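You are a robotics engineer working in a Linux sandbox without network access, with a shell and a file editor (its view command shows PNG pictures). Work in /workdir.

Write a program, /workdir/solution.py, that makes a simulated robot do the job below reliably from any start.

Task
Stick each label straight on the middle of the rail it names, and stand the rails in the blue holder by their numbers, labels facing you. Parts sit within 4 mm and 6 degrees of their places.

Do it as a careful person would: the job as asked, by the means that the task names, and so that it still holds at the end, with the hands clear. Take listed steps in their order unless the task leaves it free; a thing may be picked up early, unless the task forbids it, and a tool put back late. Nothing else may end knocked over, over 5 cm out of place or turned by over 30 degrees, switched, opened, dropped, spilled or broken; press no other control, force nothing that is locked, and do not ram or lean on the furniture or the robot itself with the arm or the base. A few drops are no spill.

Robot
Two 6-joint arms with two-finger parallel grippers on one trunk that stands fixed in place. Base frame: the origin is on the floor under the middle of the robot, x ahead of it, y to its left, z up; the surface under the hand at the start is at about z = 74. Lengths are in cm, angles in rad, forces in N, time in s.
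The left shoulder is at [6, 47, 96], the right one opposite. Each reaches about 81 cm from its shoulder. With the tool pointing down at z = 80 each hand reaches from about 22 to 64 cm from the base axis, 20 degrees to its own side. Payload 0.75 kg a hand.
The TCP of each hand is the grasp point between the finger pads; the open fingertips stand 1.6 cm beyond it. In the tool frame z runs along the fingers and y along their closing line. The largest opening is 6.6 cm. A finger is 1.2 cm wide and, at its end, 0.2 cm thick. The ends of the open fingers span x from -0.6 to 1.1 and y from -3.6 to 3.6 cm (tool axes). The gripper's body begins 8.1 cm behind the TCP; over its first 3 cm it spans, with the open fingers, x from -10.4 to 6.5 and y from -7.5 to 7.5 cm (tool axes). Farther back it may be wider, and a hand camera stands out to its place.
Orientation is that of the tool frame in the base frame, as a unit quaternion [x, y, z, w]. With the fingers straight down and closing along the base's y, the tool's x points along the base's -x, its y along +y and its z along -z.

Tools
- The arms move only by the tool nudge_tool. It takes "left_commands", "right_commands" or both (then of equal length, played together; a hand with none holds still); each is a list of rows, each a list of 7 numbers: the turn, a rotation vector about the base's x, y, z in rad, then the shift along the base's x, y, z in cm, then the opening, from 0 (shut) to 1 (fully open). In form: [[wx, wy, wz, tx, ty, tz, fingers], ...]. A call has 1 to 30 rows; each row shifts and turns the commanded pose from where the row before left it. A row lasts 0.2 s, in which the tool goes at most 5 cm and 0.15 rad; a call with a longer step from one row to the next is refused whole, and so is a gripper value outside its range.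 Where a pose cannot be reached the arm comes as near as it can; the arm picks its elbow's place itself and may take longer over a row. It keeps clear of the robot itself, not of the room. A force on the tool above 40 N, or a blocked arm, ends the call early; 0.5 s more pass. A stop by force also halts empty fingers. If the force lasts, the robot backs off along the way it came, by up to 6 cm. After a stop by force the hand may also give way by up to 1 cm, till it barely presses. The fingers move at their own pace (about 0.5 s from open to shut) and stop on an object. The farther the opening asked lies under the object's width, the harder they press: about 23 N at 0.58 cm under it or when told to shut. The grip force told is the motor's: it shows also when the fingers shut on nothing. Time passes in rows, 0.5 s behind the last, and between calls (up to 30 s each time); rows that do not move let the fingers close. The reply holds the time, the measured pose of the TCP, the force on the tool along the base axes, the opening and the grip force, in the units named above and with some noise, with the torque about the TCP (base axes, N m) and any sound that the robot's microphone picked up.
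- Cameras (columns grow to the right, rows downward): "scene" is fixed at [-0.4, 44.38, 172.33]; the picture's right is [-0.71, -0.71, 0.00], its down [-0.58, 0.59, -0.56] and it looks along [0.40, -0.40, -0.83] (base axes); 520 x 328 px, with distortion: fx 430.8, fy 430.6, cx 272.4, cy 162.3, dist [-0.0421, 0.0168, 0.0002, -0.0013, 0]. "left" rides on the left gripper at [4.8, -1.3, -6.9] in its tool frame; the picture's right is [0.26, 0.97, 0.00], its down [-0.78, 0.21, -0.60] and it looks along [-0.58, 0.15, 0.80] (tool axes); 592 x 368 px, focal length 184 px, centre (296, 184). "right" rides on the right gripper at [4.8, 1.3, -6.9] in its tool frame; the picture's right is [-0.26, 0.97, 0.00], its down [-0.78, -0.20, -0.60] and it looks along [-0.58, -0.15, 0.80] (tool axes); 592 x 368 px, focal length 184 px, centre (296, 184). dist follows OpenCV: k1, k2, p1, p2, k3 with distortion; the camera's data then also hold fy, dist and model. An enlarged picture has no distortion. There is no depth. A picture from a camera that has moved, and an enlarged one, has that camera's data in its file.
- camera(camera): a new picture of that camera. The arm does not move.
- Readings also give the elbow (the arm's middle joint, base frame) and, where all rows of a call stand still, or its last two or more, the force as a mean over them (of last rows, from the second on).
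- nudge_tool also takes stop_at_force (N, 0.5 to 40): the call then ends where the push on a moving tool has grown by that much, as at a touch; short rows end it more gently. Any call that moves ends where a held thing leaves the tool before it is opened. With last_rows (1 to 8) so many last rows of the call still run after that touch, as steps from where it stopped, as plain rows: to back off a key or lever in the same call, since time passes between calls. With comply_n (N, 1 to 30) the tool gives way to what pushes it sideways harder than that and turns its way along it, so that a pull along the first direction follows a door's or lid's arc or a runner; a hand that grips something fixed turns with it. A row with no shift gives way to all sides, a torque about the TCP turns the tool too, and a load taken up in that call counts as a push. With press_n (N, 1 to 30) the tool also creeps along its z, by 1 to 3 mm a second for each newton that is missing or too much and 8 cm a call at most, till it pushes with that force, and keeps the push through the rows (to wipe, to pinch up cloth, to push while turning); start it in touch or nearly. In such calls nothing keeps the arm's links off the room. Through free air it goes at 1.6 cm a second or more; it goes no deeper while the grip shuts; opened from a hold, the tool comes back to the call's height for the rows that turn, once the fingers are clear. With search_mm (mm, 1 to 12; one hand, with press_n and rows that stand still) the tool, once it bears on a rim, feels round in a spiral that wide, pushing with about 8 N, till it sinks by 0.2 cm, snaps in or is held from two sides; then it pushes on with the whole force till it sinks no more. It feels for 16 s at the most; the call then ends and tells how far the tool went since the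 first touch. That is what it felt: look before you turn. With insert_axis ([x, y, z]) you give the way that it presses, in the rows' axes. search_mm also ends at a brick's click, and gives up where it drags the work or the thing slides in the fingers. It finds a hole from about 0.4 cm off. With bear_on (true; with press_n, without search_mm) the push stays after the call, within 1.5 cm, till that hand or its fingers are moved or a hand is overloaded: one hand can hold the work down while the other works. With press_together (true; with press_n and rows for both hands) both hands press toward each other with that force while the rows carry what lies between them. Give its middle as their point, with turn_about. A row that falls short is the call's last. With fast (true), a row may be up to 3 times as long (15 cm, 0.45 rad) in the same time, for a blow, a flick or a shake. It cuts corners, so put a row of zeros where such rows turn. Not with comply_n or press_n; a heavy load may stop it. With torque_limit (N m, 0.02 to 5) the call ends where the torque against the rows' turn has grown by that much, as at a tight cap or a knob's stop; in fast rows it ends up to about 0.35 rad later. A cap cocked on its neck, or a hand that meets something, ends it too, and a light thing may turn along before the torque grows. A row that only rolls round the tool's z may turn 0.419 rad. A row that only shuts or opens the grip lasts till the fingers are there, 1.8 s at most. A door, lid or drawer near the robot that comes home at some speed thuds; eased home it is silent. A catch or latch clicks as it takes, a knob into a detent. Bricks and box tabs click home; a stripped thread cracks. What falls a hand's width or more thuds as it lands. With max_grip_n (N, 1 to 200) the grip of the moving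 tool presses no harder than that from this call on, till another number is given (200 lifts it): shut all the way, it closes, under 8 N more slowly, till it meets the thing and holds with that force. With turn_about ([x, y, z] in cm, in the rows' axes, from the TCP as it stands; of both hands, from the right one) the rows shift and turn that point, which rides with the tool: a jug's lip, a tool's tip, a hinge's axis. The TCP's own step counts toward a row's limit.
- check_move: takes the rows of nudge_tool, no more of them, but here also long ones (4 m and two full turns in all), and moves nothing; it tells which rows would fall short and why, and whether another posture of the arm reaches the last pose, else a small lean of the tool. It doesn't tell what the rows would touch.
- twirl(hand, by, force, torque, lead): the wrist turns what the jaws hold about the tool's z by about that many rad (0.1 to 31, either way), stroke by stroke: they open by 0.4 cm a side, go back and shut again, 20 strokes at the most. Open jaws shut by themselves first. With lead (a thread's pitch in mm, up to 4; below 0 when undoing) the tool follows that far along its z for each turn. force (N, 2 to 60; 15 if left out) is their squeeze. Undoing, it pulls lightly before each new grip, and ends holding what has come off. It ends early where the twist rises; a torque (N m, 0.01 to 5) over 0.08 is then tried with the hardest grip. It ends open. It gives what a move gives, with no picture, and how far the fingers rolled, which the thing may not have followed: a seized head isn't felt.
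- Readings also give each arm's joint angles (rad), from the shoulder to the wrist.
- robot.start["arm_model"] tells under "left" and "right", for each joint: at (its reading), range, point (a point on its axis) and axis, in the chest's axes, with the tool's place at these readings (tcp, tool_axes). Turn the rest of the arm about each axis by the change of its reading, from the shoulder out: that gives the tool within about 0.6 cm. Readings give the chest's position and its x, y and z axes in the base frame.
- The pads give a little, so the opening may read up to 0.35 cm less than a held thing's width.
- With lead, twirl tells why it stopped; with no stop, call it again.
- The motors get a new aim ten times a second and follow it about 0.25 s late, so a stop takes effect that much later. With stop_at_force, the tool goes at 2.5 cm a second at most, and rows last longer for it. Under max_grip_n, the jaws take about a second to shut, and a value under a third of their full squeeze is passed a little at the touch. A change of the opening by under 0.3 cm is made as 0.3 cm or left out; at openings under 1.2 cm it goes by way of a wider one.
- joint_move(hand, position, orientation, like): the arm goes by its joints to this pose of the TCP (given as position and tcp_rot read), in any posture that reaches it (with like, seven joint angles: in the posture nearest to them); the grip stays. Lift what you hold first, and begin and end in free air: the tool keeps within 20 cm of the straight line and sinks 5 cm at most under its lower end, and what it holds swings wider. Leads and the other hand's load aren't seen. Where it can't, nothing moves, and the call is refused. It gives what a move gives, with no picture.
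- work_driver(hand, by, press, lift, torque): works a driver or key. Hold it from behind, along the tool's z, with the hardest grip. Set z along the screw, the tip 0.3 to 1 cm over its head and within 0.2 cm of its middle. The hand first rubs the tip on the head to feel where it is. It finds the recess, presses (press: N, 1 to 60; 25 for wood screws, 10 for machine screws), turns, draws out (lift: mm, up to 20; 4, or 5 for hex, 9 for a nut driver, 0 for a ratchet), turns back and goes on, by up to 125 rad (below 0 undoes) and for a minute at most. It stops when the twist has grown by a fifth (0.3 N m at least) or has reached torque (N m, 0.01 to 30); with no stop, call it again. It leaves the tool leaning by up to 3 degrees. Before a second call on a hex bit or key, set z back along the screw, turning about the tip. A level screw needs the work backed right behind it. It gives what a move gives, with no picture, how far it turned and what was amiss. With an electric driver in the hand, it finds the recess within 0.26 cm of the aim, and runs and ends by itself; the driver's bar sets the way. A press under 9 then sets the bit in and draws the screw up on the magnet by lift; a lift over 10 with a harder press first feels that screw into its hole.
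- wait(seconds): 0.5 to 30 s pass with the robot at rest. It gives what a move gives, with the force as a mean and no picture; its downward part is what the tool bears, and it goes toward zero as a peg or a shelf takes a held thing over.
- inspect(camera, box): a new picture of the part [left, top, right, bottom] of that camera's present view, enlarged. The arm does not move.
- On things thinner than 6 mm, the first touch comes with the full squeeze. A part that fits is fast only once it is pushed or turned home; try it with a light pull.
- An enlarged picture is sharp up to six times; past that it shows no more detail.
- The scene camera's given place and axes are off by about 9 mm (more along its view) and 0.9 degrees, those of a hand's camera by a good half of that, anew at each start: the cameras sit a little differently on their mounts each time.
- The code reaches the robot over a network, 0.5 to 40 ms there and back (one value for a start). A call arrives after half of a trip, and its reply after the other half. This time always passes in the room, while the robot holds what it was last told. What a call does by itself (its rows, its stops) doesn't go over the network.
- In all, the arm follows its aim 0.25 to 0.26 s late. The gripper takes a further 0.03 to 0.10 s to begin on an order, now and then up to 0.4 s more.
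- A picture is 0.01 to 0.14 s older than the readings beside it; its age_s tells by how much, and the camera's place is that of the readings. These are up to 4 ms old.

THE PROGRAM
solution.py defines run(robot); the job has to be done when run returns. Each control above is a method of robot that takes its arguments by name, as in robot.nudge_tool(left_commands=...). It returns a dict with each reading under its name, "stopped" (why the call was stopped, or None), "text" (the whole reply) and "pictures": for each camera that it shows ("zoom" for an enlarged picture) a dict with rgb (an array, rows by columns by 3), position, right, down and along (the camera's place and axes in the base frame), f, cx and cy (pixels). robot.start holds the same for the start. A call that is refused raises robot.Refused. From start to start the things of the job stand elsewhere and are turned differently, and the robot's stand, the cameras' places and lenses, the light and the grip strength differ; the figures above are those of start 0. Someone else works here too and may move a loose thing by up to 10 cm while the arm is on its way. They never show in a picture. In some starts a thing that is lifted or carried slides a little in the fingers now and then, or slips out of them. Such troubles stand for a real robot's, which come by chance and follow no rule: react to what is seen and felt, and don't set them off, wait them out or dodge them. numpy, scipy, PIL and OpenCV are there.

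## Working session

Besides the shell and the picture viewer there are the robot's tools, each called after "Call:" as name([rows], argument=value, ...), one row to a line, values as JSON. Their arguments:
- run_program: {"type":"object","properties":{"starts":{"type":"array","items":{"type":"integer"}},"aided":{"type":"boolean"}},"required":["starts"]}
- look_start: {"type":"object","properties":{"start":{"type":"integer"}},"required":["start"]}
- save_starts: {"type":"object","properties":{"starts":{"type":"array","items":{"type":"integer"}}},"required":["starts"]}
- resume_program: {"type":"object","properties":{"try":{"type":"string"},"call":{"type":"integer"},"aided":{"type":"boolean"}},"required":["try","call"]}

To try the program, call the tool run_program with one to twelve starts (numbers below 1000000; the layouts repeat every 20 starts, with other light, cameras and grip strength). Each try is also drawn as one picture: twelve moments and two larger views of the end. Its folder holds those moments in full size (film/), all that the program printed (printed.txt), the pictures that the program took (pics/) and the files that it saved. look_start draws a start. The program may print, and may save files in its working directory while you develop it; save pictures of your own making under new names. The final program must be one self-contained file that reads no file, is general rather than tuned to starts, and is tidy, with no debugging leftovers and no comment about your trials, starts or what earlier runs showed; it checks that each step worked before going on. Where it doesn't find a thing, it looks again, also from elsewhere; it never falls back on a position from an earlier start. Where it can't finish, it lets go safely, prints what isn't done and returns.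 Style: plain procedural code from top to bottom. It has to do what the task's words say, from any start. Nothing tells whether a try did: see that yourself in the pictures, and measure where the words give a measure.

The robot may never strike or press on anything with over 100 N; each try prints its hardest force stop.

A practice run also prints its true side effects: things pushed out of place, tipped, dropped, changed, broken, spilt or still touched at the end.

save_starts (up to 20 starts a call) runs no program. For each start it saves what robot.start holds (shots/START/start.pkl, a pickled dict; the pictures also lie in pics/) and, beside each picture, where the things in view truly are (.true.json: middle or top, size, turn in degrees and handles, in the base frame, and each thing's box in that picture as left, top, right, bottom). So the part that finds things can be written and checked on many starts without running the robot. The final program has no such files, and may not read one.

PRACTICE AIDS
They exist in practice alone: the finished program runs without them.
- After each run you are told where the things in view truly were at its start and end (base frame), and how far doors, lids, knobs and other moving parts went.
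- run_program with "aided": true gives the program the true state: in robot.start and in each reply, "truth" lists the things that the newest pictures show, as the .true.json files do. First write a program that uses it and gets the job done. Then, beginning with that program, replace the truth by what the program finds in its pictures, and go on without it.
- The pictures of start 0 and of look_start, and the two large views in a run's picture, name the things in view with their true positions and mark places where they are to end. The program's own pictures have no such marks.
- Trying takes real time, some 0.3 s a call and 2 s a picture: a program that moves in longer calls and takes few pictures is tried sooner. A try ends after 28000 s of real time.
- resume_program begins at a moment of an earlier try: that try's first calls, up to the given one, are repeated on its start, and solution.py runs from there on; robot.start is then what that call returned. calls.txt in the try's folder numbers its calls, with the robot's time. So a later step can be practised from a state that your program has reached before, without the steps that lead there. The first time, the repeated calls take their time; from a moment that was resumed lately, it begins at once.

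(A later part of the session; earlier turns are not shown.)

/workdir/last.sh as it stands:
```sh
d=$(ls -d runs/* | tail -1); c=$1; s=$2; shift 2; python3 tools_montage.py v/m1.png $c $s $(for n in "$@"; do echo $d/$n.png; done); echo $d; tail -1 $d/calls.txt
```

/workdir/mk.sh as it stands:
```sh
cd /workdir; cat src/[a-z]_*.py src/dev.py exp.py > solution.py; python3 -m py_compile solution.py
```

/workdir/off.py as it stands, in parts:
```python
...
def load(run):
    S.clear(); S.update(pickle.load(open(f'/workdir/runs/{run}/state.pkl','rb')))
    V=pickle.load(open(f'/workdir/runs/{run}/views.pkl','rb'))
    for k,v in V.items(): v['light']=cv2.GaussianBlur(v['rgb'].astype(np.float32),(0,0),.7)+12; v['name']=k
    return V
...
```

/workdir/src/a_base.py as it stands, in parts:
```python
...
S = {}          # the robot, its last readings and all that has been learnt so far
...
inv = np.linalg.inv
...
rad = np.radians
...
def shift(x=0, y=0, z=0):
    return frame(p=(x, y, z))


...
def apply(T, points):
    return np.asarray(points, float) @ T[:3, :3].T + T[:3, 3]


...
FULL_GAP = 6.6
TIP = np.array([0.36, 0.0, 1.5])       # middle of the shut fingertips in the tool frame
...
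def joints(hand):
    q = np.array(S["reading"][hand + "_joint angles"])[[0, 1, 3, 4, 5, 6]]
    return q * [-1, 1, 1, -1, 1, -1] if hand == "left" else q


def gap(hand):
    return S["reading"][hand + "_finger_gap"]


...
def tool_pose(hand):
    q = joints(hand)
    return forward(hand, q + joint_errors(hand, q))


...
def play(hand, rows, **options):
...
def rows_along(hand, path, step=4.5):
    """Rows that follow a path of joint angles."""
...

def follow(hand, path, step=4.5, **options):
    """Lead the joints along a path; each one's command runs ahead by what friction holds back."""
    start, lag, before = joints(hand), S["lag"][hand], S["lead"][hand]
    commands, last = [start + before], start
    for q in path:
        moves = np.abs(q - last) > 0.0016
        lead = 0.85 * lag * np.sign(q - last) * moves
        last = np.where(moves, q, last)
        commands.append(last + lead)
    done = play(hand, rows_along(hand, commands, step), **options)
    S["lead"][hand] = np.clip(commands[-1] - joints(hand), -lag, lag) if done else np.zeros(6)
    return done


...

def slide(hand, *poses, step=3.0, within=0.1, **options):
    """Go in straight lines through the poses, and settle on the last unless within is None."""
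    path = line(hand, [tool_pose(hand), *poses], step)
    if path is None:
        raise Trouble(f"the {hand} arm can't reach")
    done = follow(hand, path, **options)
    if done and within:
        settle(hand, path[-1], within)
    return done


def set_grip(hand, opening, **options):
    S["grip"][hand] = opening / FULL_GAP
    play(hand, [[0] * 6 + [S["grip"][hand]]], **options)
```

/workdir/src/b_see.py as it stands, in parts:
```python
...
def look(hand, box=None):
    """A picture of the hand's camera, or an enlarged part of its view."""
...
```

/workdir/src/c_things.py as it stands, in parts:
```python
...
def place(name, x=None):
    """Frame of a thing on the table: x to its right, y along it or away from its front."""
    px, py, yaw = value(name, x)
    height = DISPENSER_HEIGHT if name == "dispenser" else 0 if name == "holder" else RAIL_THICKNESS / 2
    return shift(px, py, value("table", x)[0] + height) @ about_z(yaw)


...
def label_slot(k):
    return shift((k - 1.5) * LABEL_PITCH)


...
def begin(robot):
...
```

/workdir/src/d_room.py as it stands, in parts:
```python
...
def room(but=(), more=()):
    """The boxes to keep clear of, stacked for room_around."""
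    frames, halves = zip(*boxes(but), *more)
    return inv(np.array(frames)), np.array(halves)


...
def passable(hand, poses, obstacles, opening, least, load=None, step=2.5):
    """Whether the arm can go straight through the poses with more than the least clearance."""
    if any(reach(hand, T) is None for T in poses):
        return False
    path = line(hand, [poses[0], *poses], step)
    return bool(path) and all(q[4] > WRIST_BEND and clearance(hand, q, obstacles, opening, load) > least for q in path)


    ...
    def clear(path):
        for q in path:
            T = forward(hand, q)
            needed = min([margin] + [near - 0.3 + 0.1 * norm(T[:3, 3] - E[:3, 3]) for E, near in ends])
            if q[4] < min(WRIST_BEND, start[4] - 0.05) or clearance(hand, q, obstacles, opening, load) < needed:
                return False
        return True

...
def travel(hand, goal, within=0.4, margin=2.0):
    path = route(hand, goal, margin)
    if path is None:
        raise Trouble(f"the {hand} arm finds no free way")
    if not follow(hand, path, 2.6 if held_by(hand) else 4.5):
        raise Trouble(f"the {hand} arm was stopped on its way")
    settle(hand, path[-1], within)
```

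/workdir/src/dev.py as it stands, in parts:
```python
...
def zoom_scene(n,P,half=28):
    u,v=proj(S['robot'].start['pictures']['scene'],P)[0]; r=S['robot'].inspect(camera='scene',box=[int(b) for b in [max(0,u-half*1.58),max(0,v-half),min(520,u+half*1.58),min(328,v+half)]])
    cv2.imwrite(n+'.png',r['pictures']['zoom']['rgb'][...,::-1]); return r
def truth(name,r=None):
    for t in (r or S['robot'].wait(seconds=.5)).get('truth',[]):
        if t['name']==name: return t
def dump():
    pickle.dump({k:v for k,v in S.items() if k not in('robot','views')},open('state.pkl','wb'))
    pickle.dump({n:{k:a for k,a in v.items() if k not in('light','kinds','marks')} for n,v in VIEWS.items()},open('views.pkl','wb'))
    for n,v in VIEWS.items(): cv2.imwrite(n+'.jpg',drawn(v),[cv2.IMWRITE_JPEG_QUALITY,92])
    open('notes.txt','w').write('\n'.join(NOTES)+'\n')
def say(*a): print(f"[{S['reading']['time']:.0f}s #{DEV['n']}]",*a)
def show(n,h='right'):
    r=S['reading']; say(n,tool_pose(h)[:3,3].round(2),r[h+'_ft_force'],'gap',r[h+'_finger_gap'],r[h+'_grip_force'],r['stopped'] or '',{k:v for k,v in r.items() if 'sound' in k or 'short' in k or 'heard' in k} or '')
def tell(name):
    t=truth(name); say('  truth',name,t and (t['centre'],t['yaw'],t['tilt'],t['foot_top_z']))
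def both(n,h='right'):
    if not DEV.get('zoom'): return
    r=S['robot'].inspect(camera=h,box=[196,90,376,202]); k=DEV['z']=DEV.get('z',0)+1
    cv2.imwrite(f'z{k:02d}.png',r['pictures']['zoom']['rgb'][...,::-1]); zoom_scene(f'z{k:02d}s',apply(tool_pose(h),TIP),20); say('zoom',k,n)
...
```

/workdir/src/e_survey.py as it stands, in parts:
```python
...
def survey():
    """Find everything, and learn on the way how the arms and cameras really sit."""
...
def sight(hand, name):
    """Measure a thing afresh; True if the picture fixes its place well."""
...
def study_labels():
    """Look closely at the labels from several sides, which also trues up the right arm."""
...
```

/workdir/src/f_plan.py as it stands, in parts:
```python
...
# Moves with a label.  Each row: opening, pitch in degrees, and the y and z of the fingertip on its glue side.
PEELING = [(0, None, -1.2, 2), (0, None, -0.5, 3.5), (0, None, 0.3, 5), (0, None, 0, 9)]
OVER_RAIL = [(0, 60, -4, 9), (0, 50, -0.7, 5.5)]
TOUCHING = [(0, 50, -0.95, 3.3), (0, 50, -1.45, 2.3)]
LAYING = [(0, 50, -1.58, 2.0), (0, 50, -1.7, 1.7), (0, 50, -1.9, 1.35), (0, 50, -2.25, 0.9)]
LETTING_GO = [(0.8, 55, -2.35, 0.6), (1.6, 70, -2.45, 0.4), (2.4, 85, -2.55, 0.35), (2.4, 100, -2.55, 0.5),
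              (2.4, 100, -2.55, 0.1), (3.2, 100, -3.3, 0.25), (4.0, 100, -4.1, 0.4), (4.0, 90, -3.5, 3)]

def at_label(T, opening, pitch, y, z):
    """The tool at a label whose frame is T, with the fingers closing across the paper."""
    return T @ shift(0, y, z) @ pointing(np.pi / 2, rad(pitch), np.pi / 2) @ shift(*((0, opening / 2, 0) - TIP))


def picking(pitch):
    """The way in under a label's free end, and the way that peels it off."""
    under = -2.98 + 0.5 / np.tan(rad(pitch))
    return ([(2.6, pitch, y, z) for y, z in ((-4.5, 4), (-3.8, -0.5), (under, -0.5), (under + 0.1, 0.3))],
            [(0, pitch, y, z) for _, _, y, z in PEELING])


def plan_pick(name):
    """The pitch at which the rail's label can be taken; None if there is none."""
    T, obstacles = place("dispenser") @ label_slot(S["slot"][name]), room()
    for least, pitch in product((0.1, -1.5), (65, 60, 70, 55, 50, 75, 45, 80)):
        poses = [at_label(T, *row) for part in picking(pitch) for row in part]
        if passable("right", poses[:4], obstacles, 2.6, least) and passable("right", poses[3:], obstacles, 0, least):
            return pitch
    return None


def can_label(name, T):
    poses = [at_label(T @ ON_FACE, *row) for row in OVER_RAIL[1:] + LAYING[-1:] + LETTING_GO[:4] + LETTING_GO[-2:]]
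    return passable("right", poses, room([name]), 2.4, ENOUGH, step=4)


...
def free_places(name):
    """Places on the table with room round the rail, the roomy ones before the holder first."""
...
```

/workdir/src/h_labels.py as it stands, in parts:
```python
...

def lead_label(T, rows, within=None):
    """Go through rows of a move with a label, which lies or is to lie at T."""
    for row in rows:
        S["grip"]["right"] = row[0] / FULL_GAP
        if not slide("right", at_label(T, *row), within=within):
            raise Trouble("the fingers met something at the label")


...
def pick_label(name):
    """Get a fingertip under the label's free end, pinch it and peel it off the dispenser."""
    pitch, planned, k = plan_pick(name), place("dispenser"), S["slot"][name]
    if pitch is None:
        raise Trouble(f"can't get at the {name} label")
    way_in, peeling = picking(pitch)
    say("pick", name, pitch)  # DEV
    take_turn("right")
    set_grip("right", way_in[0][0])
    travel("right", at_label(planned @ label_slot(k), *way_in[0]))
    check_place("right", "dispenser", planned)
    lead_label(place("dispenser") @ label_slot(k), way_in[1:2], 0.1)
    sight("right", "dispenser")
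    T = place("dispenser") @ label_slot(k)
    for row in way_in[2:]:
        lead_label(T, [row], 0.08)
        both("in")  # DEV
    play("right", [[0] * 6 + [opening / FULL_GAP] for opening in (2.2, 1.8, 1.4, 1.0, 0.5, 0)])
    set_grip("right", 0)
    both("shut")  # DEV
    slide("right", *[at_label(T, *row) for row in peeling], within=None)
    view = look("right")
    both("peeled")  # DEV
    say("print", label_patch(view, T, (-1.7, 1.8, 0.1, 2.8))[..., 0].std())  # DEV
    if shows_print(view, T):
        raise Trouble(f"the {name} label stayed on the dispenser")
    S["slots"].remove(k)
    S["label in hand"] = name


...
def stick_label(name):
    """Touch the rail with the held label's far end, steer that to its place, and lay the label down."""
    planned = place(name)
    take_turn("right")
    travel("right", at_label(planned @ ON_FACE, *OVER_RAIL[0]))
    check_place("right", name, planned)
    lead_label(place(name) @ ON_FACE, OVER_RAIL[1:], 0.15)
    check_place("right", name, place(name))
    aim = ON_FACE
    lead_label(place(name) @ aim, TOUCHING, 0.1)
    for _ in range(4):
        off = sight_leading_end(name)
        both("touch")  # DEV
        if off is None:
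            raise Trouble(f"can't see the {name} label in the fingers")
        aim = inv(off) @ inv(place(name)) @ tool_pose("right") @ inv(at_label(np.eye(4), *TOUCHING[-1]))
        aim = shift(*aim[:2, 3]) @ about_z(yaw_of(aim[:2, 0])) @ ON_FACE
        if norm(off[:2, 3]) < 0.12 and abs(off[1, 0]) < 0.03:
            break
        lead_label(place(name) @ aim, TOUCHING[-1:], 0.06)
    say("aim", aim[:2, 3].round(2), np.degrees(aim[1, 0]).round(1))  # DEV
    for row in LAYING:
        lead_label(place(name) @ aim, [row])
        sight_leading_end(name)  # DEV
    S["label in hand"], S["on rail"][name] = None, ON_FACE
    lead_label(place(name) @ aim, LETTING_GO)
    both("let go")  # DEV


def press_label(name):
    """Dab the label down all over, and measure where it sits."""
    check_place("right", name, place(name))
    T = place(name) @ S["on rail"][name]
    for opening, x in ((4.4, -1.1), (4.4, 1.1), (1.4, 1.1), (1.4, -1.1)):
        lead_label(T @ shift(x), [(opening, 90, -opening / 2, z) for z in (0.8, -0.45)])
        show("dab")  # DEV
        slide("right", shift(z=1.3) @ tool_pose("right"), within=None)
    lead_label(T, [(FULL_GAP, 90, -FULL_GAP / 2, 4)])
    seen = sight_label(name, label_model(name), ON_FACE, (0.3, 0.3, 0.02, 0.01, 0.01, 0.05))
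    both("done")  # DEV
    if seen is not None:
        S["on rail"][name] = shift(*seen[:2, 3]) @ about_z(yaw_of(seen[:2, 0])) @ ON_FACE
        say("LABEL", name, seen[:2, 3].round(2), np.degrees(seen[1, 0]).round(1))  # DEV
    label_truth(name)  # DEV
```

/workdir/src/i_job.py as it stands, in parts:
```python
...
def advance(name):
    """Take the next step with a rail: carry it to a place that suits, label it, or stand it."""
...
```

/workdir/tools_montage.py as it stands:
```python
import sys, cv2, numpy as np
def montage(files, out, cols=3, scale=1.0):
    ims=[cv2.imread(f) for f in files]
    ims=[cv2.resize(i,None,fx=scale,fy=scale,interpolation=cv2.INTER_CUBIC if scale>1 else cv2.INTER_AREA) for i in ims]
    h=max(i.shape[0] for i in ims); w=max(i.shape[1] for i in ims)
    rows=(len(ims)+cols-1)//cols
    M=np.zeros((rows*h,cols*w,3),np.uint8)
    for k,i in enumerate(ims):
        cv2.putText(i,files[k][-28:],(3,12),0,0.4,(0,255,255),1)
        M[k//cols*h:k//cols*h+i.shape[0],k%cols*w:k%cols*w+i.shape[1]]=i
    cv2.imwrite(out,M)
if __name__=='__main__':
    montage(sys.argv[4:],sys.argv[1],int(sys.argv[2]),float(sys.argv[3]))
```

View /workdir/v/m1.png

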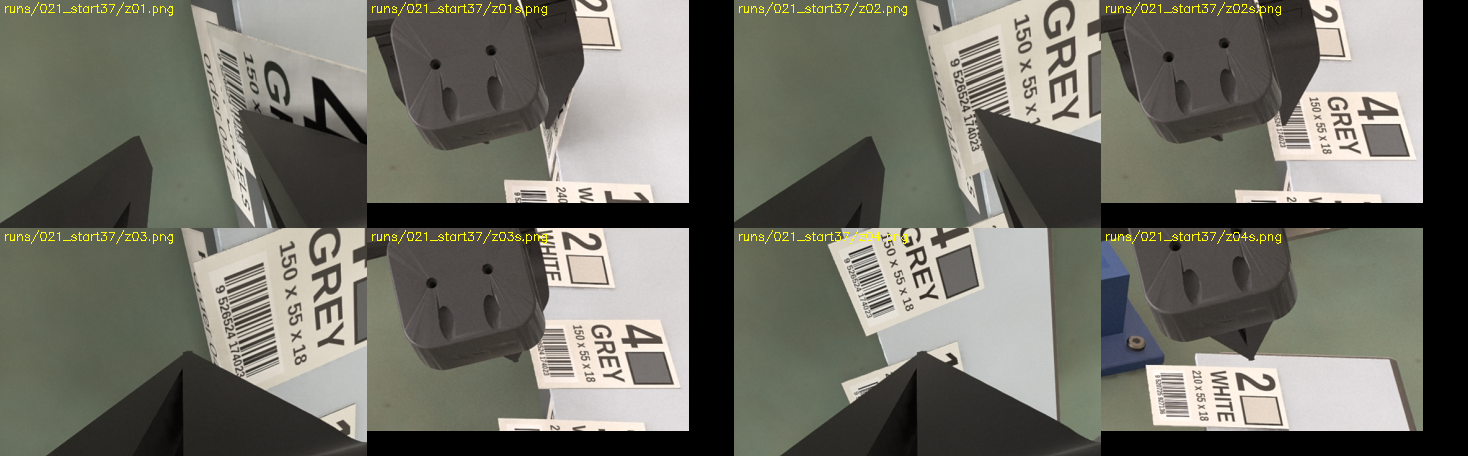

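```bash
cd /workdir && python3 - <<'E'
s=open('src/a_base.py').read()
s=s.replace('''def follow(hand, path, step=4.5, **options):
    """Lead the joints along a path; each one's command runs ahead by what friction holds back."""''','''def with_opening(hand, rows, opening):
    """The same move, with the fingers going to a new opening on the way."""
    change = opening / FULL_GAP - S["grip"][hand]
    stages = max(1, int(abs(change) * FULL_GAP / 0.4))
    parts = -(-stages // len(rows))
    rows = np.repeat(np.array(rows) / parts, parts, axis=0)
    rows[:, 6] = S["grip"][hand] + change * np.ceil(np.arange(1, len(rows) + 1) * stages / len(rows)) / stages
    rows[:, 6], S["grip"][hand] = np.clip(rows[:, 6], 0, 1), opening / FULL_GAP
    return rows


def follow(hand, path, step=4.5, opening=None):
    """Lead the joints along a path; each one's command runs ahead by what friction holds back."""''')
s=s.replace('''    done = play(hand, rows_along(hand, commands, step), **options)
''','''    rows = rows_along(hand, commands, step)
    done = play(hand, rows if opening is None else with_opening(hand, rows, opening))
''')
s=s.replace('def slide(hand, *poses, step=3.0, within=0.1, **options):','def slide(hand, *poses, step=3.0, within=0.1, opening=None):')
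s=s.replace('done = follow(hand, path, **options)','done = follow(hand, path, opening=opening)')
open('src/a_base.py','w').write(s)
s=open('src/f_plan.py').read()
old=s[s.index('def picking'):s.index('def can_label')]
new='''def picking(pitch):
    """The way in under a label's free end, and the way that pinches it and peels it off."""
    under, wide = -2.98 + 0.5 / np.tan(rad(pitch)), max(2.6, 1.5 / np.cos(rad(pitch)))
    return ([(wide, pitch, y, z) for y, z in ((-4, 4), (under - 0.8, -0.5), (under, -0.5), (under + 0.1, 0.3))],
            [(0, pitch, y, z) for y, z in ((-1.5, 0.85), (-1.2, 2), (-0.5, 3.5), (0.3, 5), (0, 9))])


def plan_pick(name):
    """The pitch at which the rail's label can be taken; None if there is none."""
    T, obstacles = place("dispenser") @ label_slot(S["slot"][name]), room()
    for least, pitch in product((0.1, -1.5), (60, 55, 65, 50, 70, 45, 75, 77)):
        way_in, peeling = ([at_label(T, *row) for row in part] for part in picking(pitch))
        if (passable("right", way_in, obstacles, picking(pitch)[0][0][0], least)
                and passable("right", way_in[-1:] + peeling, obstacles, 0, least)):
            return pitch
    return None


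'''
s=s.replace(old,new).replace('PEELING = [(0, None, -1.2, 2), (0, None, -0.5, 3.5), (0, None, 0.3, 5), (0, None, 0, 9)]\n','')
open('src/f_plan.py','w').write(s)
s=open('src/h_labels.py').read()
s=s.replace('''        S["grip"]["right"] = row[0] / FULL_GAP
        if not slide("right", at_label(T, *row), within=within):''','''        if not slide("right", at_label(T, *row), within=within, opening=row[0]):''')
s=s.replace('''    play("right", [[0] * 6 + [opening / FULL_GAP] for opening in (2.2, 1.8, 1.4, 1.0, 0.5, 0)])
''','''    lead_label(T, peeling[:1])
''').replace('for row in peeling], within','for row in peeling[1:]], within')
s=s.replace('''        both("in")  # DEV
''','''        both("in")  # DEV
        say(apply(inv(T) @ tool_pose("right"), TIP - (0, gap("right") / 2, 0)))  # DEV
''')
open('src/h_labels.py','w').write(s)
E
bash mk.sh
```

```text
(no output)
```

Call:
run_program(starts=[37], aided=true)

```text
start 37: the program crashed; ended at 109 s after 81 calls; force stops 0; side effects: none; picture: runs/022_start37/film.png
truly, at the start (base frame, cm): walnut rail middle [44.0, -0.3, 74.9], turned -93.0 degrees; walnut rail label middle [43.3, -61.5, 81.6], turned -107.0 degrees; white rail middle [48.3, 25.1, 74.9], turned 67.0 degrees; white rail label middle [46.9, -50.1, 81.6], turned -107.0 degrees; oak rail middle [37.7, 7.9, 74.9], turned -87.0 degrees; oak rail label middle [41.6, -67.3, 81.6], turned -107.0 degrees; grey rail middle [34.4, -21.7, 74.9], turned 1.0 degrees; grey rail label middle [45.1, -55.8, 81.6], turned -107.0 degrees; labelling leaflet middle [68.9, -11.1, 87.3], turned -88.0 degrees
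truly, at the end (base frame, cm): walnut rail middle [44.0, -0.3, 74.9], turned -93.0 degrees; walnut rail label middle [43.3, -61.5, 81.5], turned -107.0 degrees; white rail middle [48.3, 25.1, 74.9], turned 67.0 degrees; white rail label middle [46.9, -50.1, 81.5], turned -107.0 degrees; oak rail middle [37.7, 7.9, 74.9], turned -87.0 degrees; oak rail label middle [41.6, -67.3, 81.5], turned -107.0 degrees; grey rail middle [34.4, -21.7, 74.9], turned 1.0 degrees; grey rail label middle [46.9, -56.1, 81.5], turned -104.0 degrees; part label dispenser middle [48.2, -59.9, 77.7], turned -107.0 degrees; label roll box middle [78.0, -69.0, 77.5], turned -85.0 degrees
[92s #21] [[0.6, 1.2, 0.1, 1.0], [0.0, 2.6, 1.4, 1.4], [1.9, 2.8, 3.4, 0.3], [2.7, 0.2, 2.6, 1.9]] [[-0.3, -0.8, -0.6, 0.0], [0.0, 0.1, -0.1, -1.2], [-2.0, -0.8, -0.4, -0.3], [-0.1, -0.3, -1.0, -0.7]] {'white': 2, 'grey': 4, 'walnut': 1, 'oak': 3}
[92s #21] pick grey 65
[96s #22] check dispenser [ 0.09 -0.12  0.  ]
[101s #23] zoom 1 in
[101s #23] [-0.021 -2.785 -0.54 ]
[104s #23] zoom 2 in
[104s #23] [-0.011 -2.619  0.232]
[107s #23] zoom 3 shut
[109s #24] zoom 4 peeled
[109s #24] print 0.1624043
Traceback (most recent call last):
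  File "solution.py", line 1500, in run
    if S['where'].get(name)!='holder': advance(name)
                                       ~~~~~~~^^^^^^
  File "solution.py", line 1444, in advance
    pick_label(name)
    ~~~~~~~~~~^^^^^^
  File "solution.py", line 1335, in pick_label
    raise Trouble(f"the {name} label stayed on the dispenser")
<run_path>.Trouble: the grey label stayed on the dispenser
```

```bash
cd /workdir && bash last.sh 4 0.62 z01 z01s z02 z02s z03 z03s z04 z04s; grep -l "pick_simple\|lower_tip" runs/*/solution.py; sed -n '/^def run/,$p' runs/014_start0/solution.py; cat runs/014_start0/printed.txt | cut -c1-200
```

```text
runs/022_start37
81 108.8 s inspect
runs/009_start15/solution.py
runs/010_start15/solution.py
runs/011_start15/solution.py
runs/012_start15/solution.py
runs/013_start15/solution.py
runs/014_start0/solution.py
runs/015_start17/solution.py
runs/016_start17/solution.py
runs/017_start20/solution.py
runs/017_start21/solution.py
runs/017_start22/solution.py
runs/017_start23/solution.py
runs/017_start24/solution.py
runs/017_start25/solution.py
runs/017_start26/solution.py
runs/017_start27/solution.py
runs/017_start28/solution.py
runs/017_start29/solution.py
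runs/018_start30/solution.py
runs/018_start31/solution.py
runs/018_start32/solution.py
runs/018_start33/solution.py
runs/018_start34/solution.py
runs/018_start35/solution.py
runs/018_start36/solution.py
runs/018_start37/solution.py
runs/018_start38/solution.py
runs/018_start39/solution.py
def run(robot):
    begin(robot); h='right'
    r=robot.inspect(camera='scene',box=[150,0,330,175]); keep('leaf',r['pictures']['zoom'])
```

View /workdir/v/m1.png

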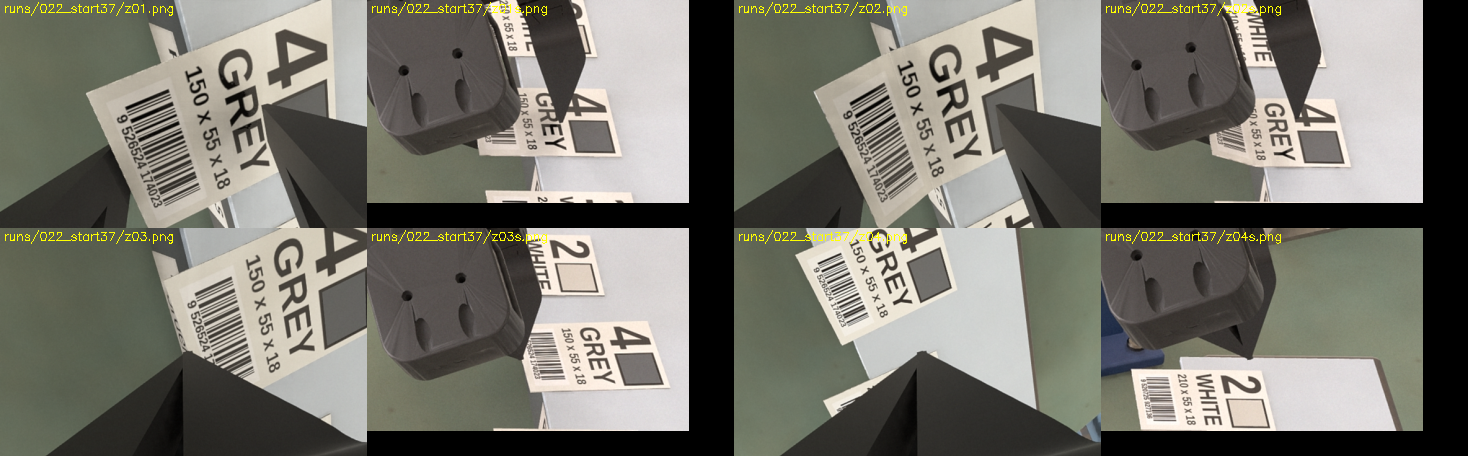

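```bash
cd /workdir && cat >> src/dev.py <<'E'
def restore(robot,path):
    S.clear(); S.update(pickle.load(open(f'/workdir/runs/{path}/state.pkl','rb'))); S['robot']=robot; S['reading']=robot.wait(seconds=.5)
    DEV['scene']=robot.camera(camera='scene')['pictures']['scene']
E
sed -i "s/u,v=proj(S\['robot'\].start\['pictures'\]\['scene'\],P)\[0\]/u,v=proj(DEV.get('scene') or S['robot'].start['pictures']['scene'],P)[0]/" src/dev.py
cat > exp.py <<'E'
def run(robot):
    begin(robot)
    try:
        survey(); study_labels()
    finally: dump()
E
bash mk.sh
```

```text
(no output)
```

Call:
run_program(starts=[39], aided=true)

```text
start 39: the program ran to its end; ended at 88 s after 55 calls; force stops 0; side effects: none; picture: runs/023_start39/film.png
truly, at the start (base frame, cm): walnut rail middle [42.5, -0.7, 74.9], turned -94.0 degrees; walnut rail label middle [37.7, -57.9, 81.6], turned -65.0 degrees; white rail middle [45.5, 21.4, 74.9], turned 103.0 degrees; white rail label middle [32.6, -47.0, 81.6], turned -65.0 degrees; oak rail middle [38.1, 10.3, 74.9], turned -79.0 degrees; oak rail label middle [40.2, -63.3, 81.6], turned -65.0 degrees; grey rail middle [34.2, -15.5, 74.9], turned -130.0 degrees; grey rail label middle [35.1, -52.4, 81.6], turned -65.0 degrees
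truly, at the end (base frame, cm): walnut rail middle [42.5, -0.7, 74.9], turned -94.0 degrees; walnut rail label middle [37.7, -57.9, 81.6], turned -65.0 degrees; white rail middle [45.5, 21.4, 74.9], turned 103.0 degrees; white rail label middle [32.6, -47.0, 81.6], turned -65.0 degrees; oak rail middle [38.1, 10.3, 74.9], turned -79.0 degrees; oak rail label middle [40.2, -63.3, 81.6], turned -65.0 degrees; grey rail middle [34.2, -15.5, 74.9], turned -130.0 degrees; grey rail label middle [35.1, -52.4, 81.6], turned -65.0 degrees; part label dispenser middle [40.2, -53.4, 77.7], turned -65.0 degrees
[88s #21] [[0.6, 1.2, 0.1, 1.1], [0.2, 2.7, 1.4, 1.5], [1.8, 3.0, 3.4, 0.5], [2.5, 0.2, 2.5, 1.8]] [[-0.3, -0.8, -0.6, 0.0], [0.3, 0.1, -0.3, -1.7], [-2.5, -1.3, -0.6, -0.1], [-0.6, -1.0, -1.5, -0.3]] {'white': 2, 'grey': 4, 'walnut': 1, 'oak': 3}
```

```bash
cd /workdir && cat > exp.py <<'E'
def lab(name,T,tag=''):
    t=truth(name+' rail label'); g=gap('right')
    say(tag,'tip',apply(inv(T)@tool_pose('right'),TIP-(0,g/2,0)).round(2),'label',t and (apply(inv(T),t['centre']).round(1),(np.array(t['foot_top_z'])-T[2,3]).round(1),t['tilt']))
def run(robot):
    restore(robot,'023_start39'); DEV['zoom']=1; h='right'
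    try:
        W=next(T for T in free_places('oak') if can_label('oak',T@shift(z=-1.8)))@shift(z=-.9)
        for name,p in (('white',55),('grey',65),('walnut',72)):
            k=S['slot'][name]; d=.95; g=1.75/np.cos(rad(p)); c,s=np.cos(rad(p)),np.sin(rad(p))
            tip=lambda th,R=2.3:(-.6-R*np.cos(rad(th))+d*c,R*np.sin(rad(th))-d*s)
            set_grip(h,g); travel(h,at_label(place('dispenser')@label_slot(k),g,p,-4,4)); sight(h,'dispenser')
            lead_label(place('dispenser')@label_slot(k),[(g,p,*tip(0,3.1))],.1); sight(h,'dispenser'); T=place('dispenser')@label_slot(k)
            for th in (0,15,30,45):
                lead_label(T,[(g,p,*tip(th))],.1); both(f'{th}'); lab(name,T,th)
            y,z=tip(45)
            lead_label(T,[(1.2,p,y,z)],.1); both('1.2'); lab(name,T)
            set_grip(h,0); both('shut'); lab(name,T)
            slide(h,*[at_label(T,0,p,y,z) for y,z in ((-1.0,2),(-.5,3.5),(.3,5),(0,9))],within=None); look(h); lab(name,T,'peeled')
            S['slots'].remove(k)
            travel(h,at_label(W,*OVER_RAIL[1])); lead_label(W,TOUCHING+LAYING+LETTING_GO); look(h); lab(name,W,'laid')
    finally: dump()
E
bash mk.sh
```

```text
(no output)
```

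Call:
resume_program(try="023_start39", call=55, aided=true)

```text
start 39: the program crashed; ended at 185 s after 120 calls; force stops 1, the hardest at 43 N; side effects: lb label grey is still touched; picture: runs/024_start39/film.png
truly, at the start (base frame, cm): walnut rail middle [42.5, -0.7, 74.9], turned -94.0 degrees; walnut rail label middle [37.7, -57.9, 81.6], turned -65.0 degrees; white rail middle [45.5, 21.4, 74.9], turned 103.0 degrees; white rail label middle [32.6, -47.0, 81.6], turned -65.0 degrees; oak rail middle [38.1, 10.3, 74.9], turned -79.0 degrees; oak rail label middle [40.2, -63.3, 81.6], turned -65.0 degrees; grey rail middle [34.2, -15.5, 74.9], turned -130.0 degrees; grey rail label middle [35.1, -52.4, 81.6], turned -65.0 degrees
truly, at the end (base frame, cm): walnut rail middle [42.5, -0.7, 74.9], turned -94.0 degrees; walnut rail label middle [37.7, -57.9, 81.5], turned -65.0 degrees; white rail middle [45.5, 21.4, 74.9], turned 103.0 degrees; white rail label middle [33.8, -26.8, 74.0], turned 45.0 degrees; oak rail middle [38.1, 10.3, 74.9], turned -79.0 degrees; oak rail label middle [40.2, -63.3, 81.5], turned -65.0 degrees; grey rail middle [34.2, -15.5, 74.9], turned -130.0 degrees; grey rail label middle [34.1, -27.2, 74.1], turned 45.0 degrees; part label dispenser middle [40.2, -53.4, 77.7], turned -65.0 degrees; labelling leaflet middle [75.5, -26.2, 87.3], turned -82.0 degrees
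[98s #2] zoom 1 0
[98s #2] 0 tip [ 0.05 -2.3  -0.74] label (array([-0. , -0.1, -0.2]), array([-0.4,  0. ]), 0)
[101s #2] zoom 2 15
[101s #2] 15 tip [-0.01 -2.27 -0.23] label (array([-0. , -0.1,  0. ]), array([-0.4,  0.4]), 0)
[105s #2] zoom 3 30
[105s #2] 30 tip [ 0.09 -1.98  0.43] label (array([-0. ,  0.2,  0.3]), array([-0.4,  1. ]), 0)
[107s #2] zoom 4 45
[107s #2] 45 tip [-0.02 -1.7   0.85] label (array([-0. ,  0.4,  0.5]), array([-0.4,  1.3]), 0)
[110s #2] zoom 5 1.2
[110s #2]  tip [-0.04 -1.64  0.86] label (array([-0. ,  0.4,  0.5]), array([-0.4,  1.3]), 0)
[112s #2] zoom 6 shut
[112s #2]  tip [-0.03 -1.2   1.15] label (array([0. , 0.8, 0.6]), array([-0.4,  1.6]), 7)
[114s #3] peeled tip [0.06 0.13 9.03] label (array([0.2, 1.3, 7. ]), array([4.4, 9.5]), 56)
[134s #4] laid tip [-0.14 -3.15  1.87] label (array([-0. ,  0.3, -0.2]), array([-0.2, -0.1]), 0)
[148s #6] zoom 7 0
[148s #6] 0 tip [ 0.04 -2.46 -0.85] label (array([-0.1, -0.1, -0.2]), array([-0.4, -0.1]), 2)
[153s #6] zoom 8 15
[153s #6] 15 tip [ 0.02 -2.29 -0.13] label (array([-0.1, -0.1,  0.2]), array([-0.4,  0.7]), 11)
[155s #6] zoom 9 30
[155s #6] 30 tip [ 0.   -2.11  0.34] label (array([-0. , -0. ,  0.4]), array([-0.4,  1.1]), 17)
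[158s #6] zoom 10 45
[158s #6] 45 tip [ 0.04 -1.68  0.83] label (array([-0.1,  0.1,  0.7]), array([-0.4,  1.8]), 25)
[163s #6] zoom 11 1.2
[163s #6]  tip [-0.05 -1.84  0.69] label (array([-0.1,  0.1,  0.6]), array([-0.4,  1.6]), 21)
[165s #6] zoom 12 shut
[165s #6]  tip [-0.11 -1.17  1.01] label (array([-0.1,  0.3,  0.8]), array([-0.4,  2.1]), 18)
[168s #7] peeled tip [ 0.05 -0.24  8.91] label (array([0.1, 0.1, 7.3]), array([ 4.5, 10. ]), 66)
Traceback (most recent call last):
  File "solution.py", line 1516, in run
    travel(h,at_label(W,*OVER_RAIL[1])); lead_label(W,TOUCHING+LAYING+LETTING_GO); look(h); lab(name,W,'laid')
                                         ~~~~~~~~~~^^^^^^^^^^^^^^^^^^^^^^^^^^^^^^
  File "solution.py", line 1301, in lead_label
    raise Trouble("the fingers met something at the label")
<run_path>.Trouble: the fingers met something at the label
```

```bash
cd /workdir && bash last.sh 6 0.45 z01 z02 z03 z04 z05 z06 z01s z02s z03s z04s z05s z06s z07 z08 z09 z10 z11 z12 z07s z08s z09s z10s z11s z12s
```

```text
runs/024_start39
175 185.2 s nudge_tool
```

View /workdir/v/m1.png

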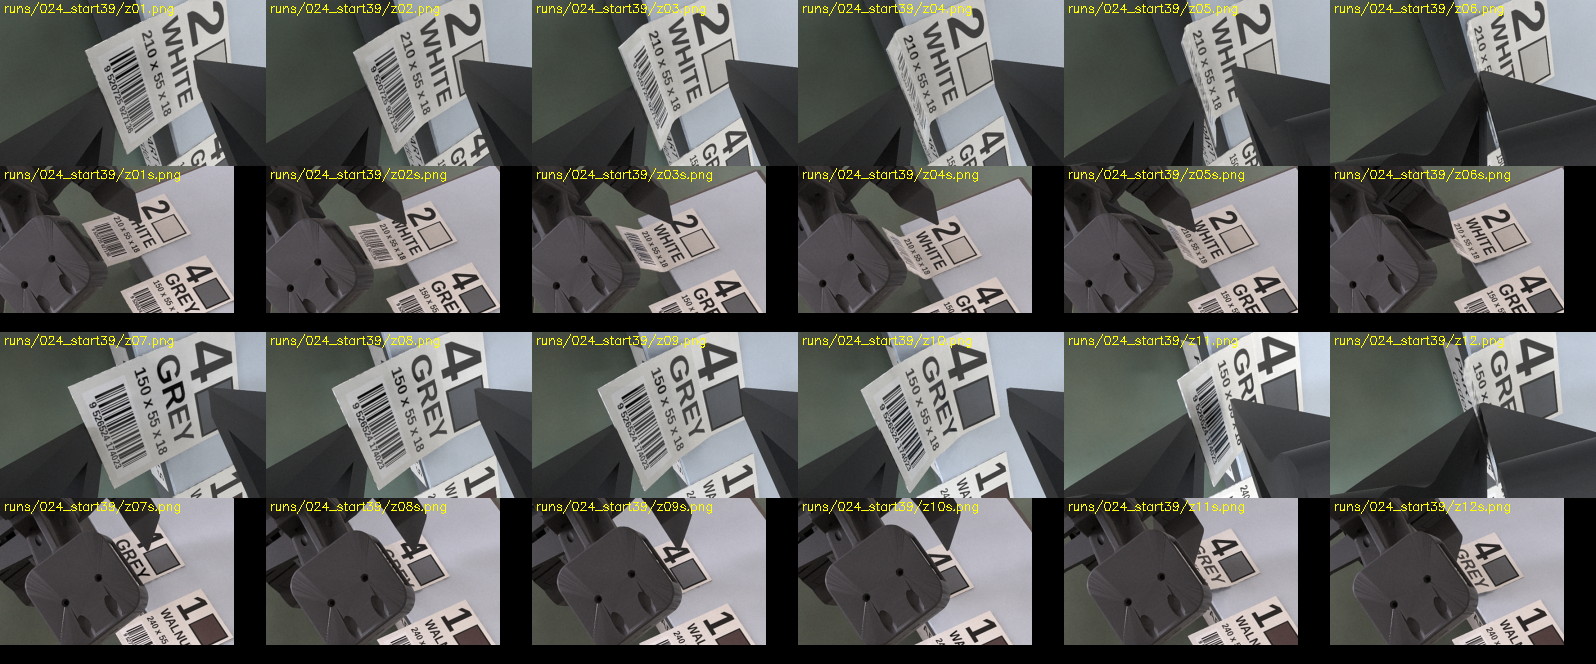

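```bash
cd /workdir && python3 - <<'E'
s=open('exp.py').read()
s=s.replace("@shift(z=-.9)","@shift(z=-.7)").replace("(('white',55),('grey',65),('walnut',72))","(('white',75),('grey',75),('walnut',70),('oak',50))").replace("d=.95; g=1.75/np.cos(rad(p))","d=.85; g=max(2.6,1.6/np.cos(rad(p)))").replace("R=2.3:","R=2.25:")
s=s.replace("both(f'{th}'); lab(name,T,th)","th in (15,45) and (both(f'{th}'), lab(name,T,th))").replace("both('1.2'); lab(name,T)","")
s+="\ndef say(*a):\n    if a[0]!='zoom': print(*a)\n"
open('exp.py','w').write(s)
E
bash mk.sh
```

```text
(no output)
```

Call:
resume_program(try="023_start39", call=55, aided=true)

```text
start 39: the program crashed; ended at 271 s after 200 calls; force stops 1, the hardest at 45 N; side effects: none; picture: runs/025_start39/film.png
truly, at the start (base frame, cm): walnut rail middle [42.5, -0.7, 74.9], turned -94.0 degrees; walnut rail label middle [37.7, -57.9, 81.6], turned -65.0 degrees; white rail middle [45.5, 21.4, 74.9], turned 103.0 degrees; white rail label middle [32.6, -47.0, 81.6], turned -65.0 degrees; oak rail middle [38.1, 10.3, 74.9], turned -79.0 degrees; oak rail label middle [40.2, -63.3, 81.6], turned -65.0 degrees; grey rail middle [34.2, -15.5, 74.9], turned -130.0 degrees; grey rail label middle [35.1, -52.4, 81.6], turned -65.0 degrees
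truly, at the end (base frame, cm): walnut rail middle [42.5, -0.7, 74.9], turned -94.0 degrees; walnut rail label middle [33.6, -26.9, 74.3], turned 45.0 degrees; white rail middle [45.5, 21.4, 74.9], turned 103.0 degrees; white rail label middle [33.9, -27.4, 74.0], turned 45.0 degrees; oak rail middle [38.1, 10.3, 74.9], turned -79.0 degrees; oak rail label middle [34.2, -27.2, 74.3], turned 45.0 degrees; grey rail middle [34.2, -15.5, 74.9], turned -130.0 degrees; grey rail label middle [33.6, -26.6, 74.2], turned 45.0 degrees; part label dispenser middle [40.1, -53.5, 77.7], turned -65.0 degrees; labelling leaflet middle [75.5, -26.2, 87.3], turned -82.0 degrees
15 tip [-0.07 -2.6  -0.26] label (array([ 0. , -0. ,  0.1]), array([-0.3,  0.6]), 9)
45 tip [-0.03 -2.02  0.74] label (array([0. , 0.2, 0.8]), array([-0.3,  1.9]), 25)
 tip [ 0.16 -1.34  0.94] label (array([0. , 0.4, 0.9]), array([-0.3,  2.2]), 14)
peeled tip [-0.03 -0.16  9.04] label (array([-0.1,  0.1,  7.4]), array([ 4.5, 10.3]), 75)
laid tip [-0.13 -3.44  2.58] label (array([-0.4, -0.2, -0.4]), array([-0.4, -0.3]), 0)
15 tip [-0.08 -2.54 -0.23] label (array([-0. , -0.1,  0.2]), array([-0.3,  0.7]), 11)
45 tip [ 0.08 -1.95  0.85] label (array([-0. ,  0.1,  0.8]), array([-0.3,  1.9]), 25)
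 tip [ 0.14 -1.31  1.  ] label (array([0.1, 0.3, 1. ]), array([-0.3,  2.3]), 18)
peeled tip [-0.05  0.    8.98] label (array([-0.1,  0.2,  7.5]), array([ 4.5, 10.4]), 76)
laid tip [-0.06 -3.37  2.36] label (array([-0.1, -0.1, -0.2]), array([-0.4, -0.1]), 0)
15 tip [ 0.09 -2.51 -0.24] label (array([ 0. , -0.2,  0.1]), array([-0.4,  0.6]), 10)
45 tip [ 0.01 -1.84  0.74] label (array([0. , 0.1, 0.7]), array([-0.4,  1.8]), 24)
 tip [ 0.05 -1.28  1.  ] label (array([0. , 0.3, 0.9]), array([-0.4,  2.2]), 18)
peeled tip [0.06 0.01 8.94] label (array([0. , 0.3, 7.3]), array([ 4.4, 10.1]), 71)
laid tip [-0.14 -3.33  2.13] label (array([-0.2,  0.4, -0.1]), array([-0.2, -0. ]), 0)
15 tip [ 0.07 -2.18 -0.08] label (array([-0. , -0.1,  0.1]), array([-0.4,  0.6]), 10)
45 tip [ 0.01 -1.66  0.93] label (array([ 0. , -0. ,  0.6]), array([-0.4,  1.7]), 24)
 tip [-0.04 -1.16  1.32] label (array([-0.1,  0.3,  0.9]), array([-0.4,  2.1]), 22)
peeled tip [0.03 0.02 8.86] label (array([0.1, 0.8, 7.4]), array([5.1, 9.8]), 52)
Traceback (most recent call last):
  File "solution.py", line 1516, in run
    travel(h,at_label(W,*OVER_RAIL[1])); lead_label(W,TOUCHING+LAYING+LETTING_GO); look(h); lab(name,W,'laid')
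                                         ~~~~~~~~~~^^^^^^^^^^^^^^^^^^^^^^^^^^^^^^
  File "solution.py", line 1301, in lead_label
    raise Trouble("the fingers met something at the label")
<run_path>.Trouble: the fingers met something at the label
```

```bash
cd /workdir && bash last.sh 6 0.45 z01 z02 z03 z01s z02s z03s z04 z05 z06 z04s z05s z06s z07 z08 z09 z07s z08s z09s z10 z11 z12 z10s z11s z12s
```

```text
runs/025_start39
255 270.7 s nudge_tool
```

View /workdir/v/m1.png

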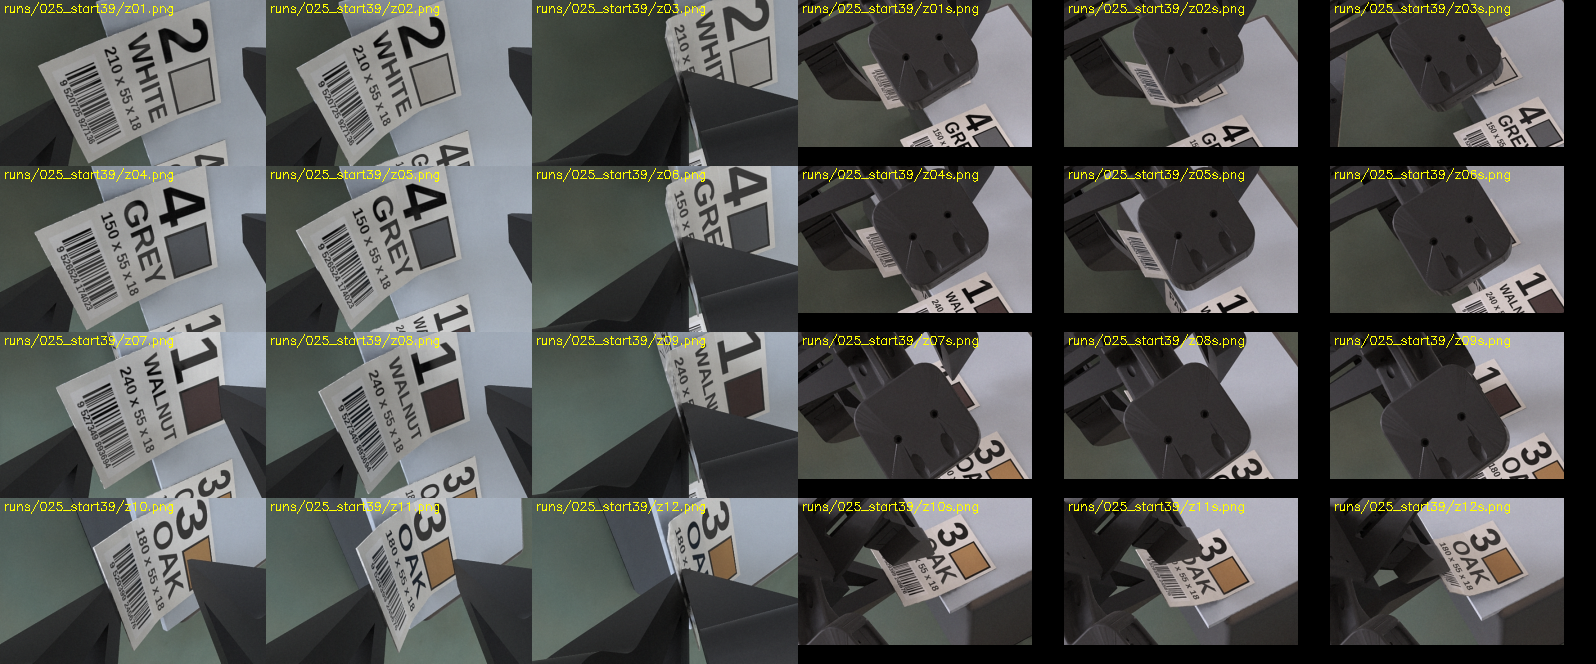

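```bash
cd /workdir && python3 - <<'E'
s=open('src/a_base.py').read()
s=s.replace('''def follow(hand, path, step=4.5, opening=None):
    """Lead the joints along a path; each one's command runs ahead by what friction holds back."""''','''def follow(hand, path, step=4.5, opening=None, touching=False):
    """Lead the joints along a path; each one's command runs ahead by what friction holds back.
    What they fall short beyond that is made up for in the next move, unless the tool is touching."""''')
s=s.replace('''    S["lead"][hand] = np.clip(commands[-1] - joints(hand), -lag, lag) if done else np.zeros(6)
''','''    short = commands[-1] - joints(hand)
    S["lead"][hand] = np.zeros(6) if not done else short if touching else np.clip(short, -lag, lag)
''')
s=s.replace('def slide(hand, *poses, step=3.0, within=0.1, opening=None):','def slide(hand, *poses, step=3.0, within=0.1, **options):')
s=s.replace('done = follow(hand, path, opening=opening)','done = follow(hand, path, **options)')
open('src/a_base.py','w').write(s)
s=open('src/f_plan.py').read()
old=s[s.index('OVER_RAIL ='):s.index('def at_label')]
new='''OVER_RAIL = [(0, 60, -4, 9), (0, 50, -0.5, 5.2)]
TOUCHING = [(0, 50, -0.5, 3.2), (0, 50, -1.15, 2.3)]
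LAYING = [(0, 50, -1.28, 2.0), (0, 50, -1.4, 1.7), (0, 50, -1.6, 1.35), (0, 50, -1.9, 0.9)]
LETTING_GO = [(0.8, 55, -2.0, 0.6), (1.6, 70, -2.1, 0.4), (2.4, 85, -2.2, 0.4), (2.4, 100, -2.2, 0.5)]
PULLING_OFF = [(2.4, 100, -2.2, 0.1), (3.6, 100, -3.4, 0.3), (4.8, 100, -4.6, 0.55), (4.8, 100, -4.4, 3)]


'''
s=s.replace(old,new)
old=s[s.index('def picking'):s.index('def can_label')]
new='''def picking(pitch):
    """The way in under a label's free end, up along the arc that this end describes, and off the liner."""
    c, s = np.cos(rad(pitch)), np.sin(rad(pitch))
    wide = min(max(2.6, 1.55 / c), FULL_GAP)
    arc = [(0.8 * c - 0.6 - r * np.cos(a), r * np.sin(a) - 0.8 * s)
           for r, a in ((3.1, 0), (2.25, 0), (2.25, 0.26), (2.25, 0.52), (2.25, 0.78))]
    return ([(wide, pitch, -4, 4)] + [(wide, pitch, *point) for point in arc] + [(1.2, pitch, *arc[-1])],
            [(0, pitch, y, z) for y, z in ((-1.0, 2), (-0.5, 3.5), (0.3, 5), (0, 9))])


def plan_pick(name):
    """The pitch at which the rail's label can be taken; None if there is none."""
    T, obstacles = place("dispenser") @ label_slot(S["slot"][name]), room()
    for least, pitch in product((0.1, -0.7, -1.5), (65, 60, 70, 55, 75, 50, 45, 78)):
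        way_in, peeling = ([at_label(T, *row) for row in part] for part in picking(pitch))
        if (passable("right", way_in[:-1], obstacles, picking(pitch)[0][0][0], least)
                and passable("right", way_in[-2:] + peeling, obstacles, 0, least)):
            return pitch
    return None


'''
s=s.replace(old,new)
s=s.replace('LAYING[-1:] + LETTING_GO[:4] + LETTING_GO[-2:]','LAYING[-1:] + LETTING_GO + PULLING_OFF[-2:]')
open('src/f_plan.py','w').write(s)
s=open('src/h_labels.py').read()
s=s.replace('''def lead_label(T, rows, within=None):''','''def lead_label(T, rows, within=None, touching=False):''').replace('within=within, opening=row[0])','within=within, opening=row[0], touching=touching)')
old=s[s.index('    for row in way_in[2:]:'):s.index('    view = look("right")\n    both("peeled")')]
new='''    lead_label(T, way_in[2:], 0.12)
    set_grip("right", 0)
    slide("right", *[at_label(T, *row) for row in peeling], within=None)
'''
s=s.replace(old,new)
s=s.replace('''    lead_label(place(name) @ aim, LETTING_GO)
''','''    lead_label(place(name) @ aim, LETTING_GO)
    both("pin")  # DEV
    for row in PULLING_OFF:
        lead_label(place(name) @ aim, [row], touching=row[3] < 1)
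        show("pull")  # DEV
''')
s=s.replace('''for z in (0.8, -0.45)])''','''for z in (0.8, -0.3)], touching=True)''')
open('src/h_labels.py','w').write(s)
E
cat > exp.py <<'E'
def run(robot):
    restore(robot,'023_start39'); DEV['zoom']=1
    try:
        for name in ('grey',):
            for k in range(4):
                if S['where'].get(name)!='holder': advance(name)
    finally: dump()
E
bash mk.sh
```

```text
(no output)
```

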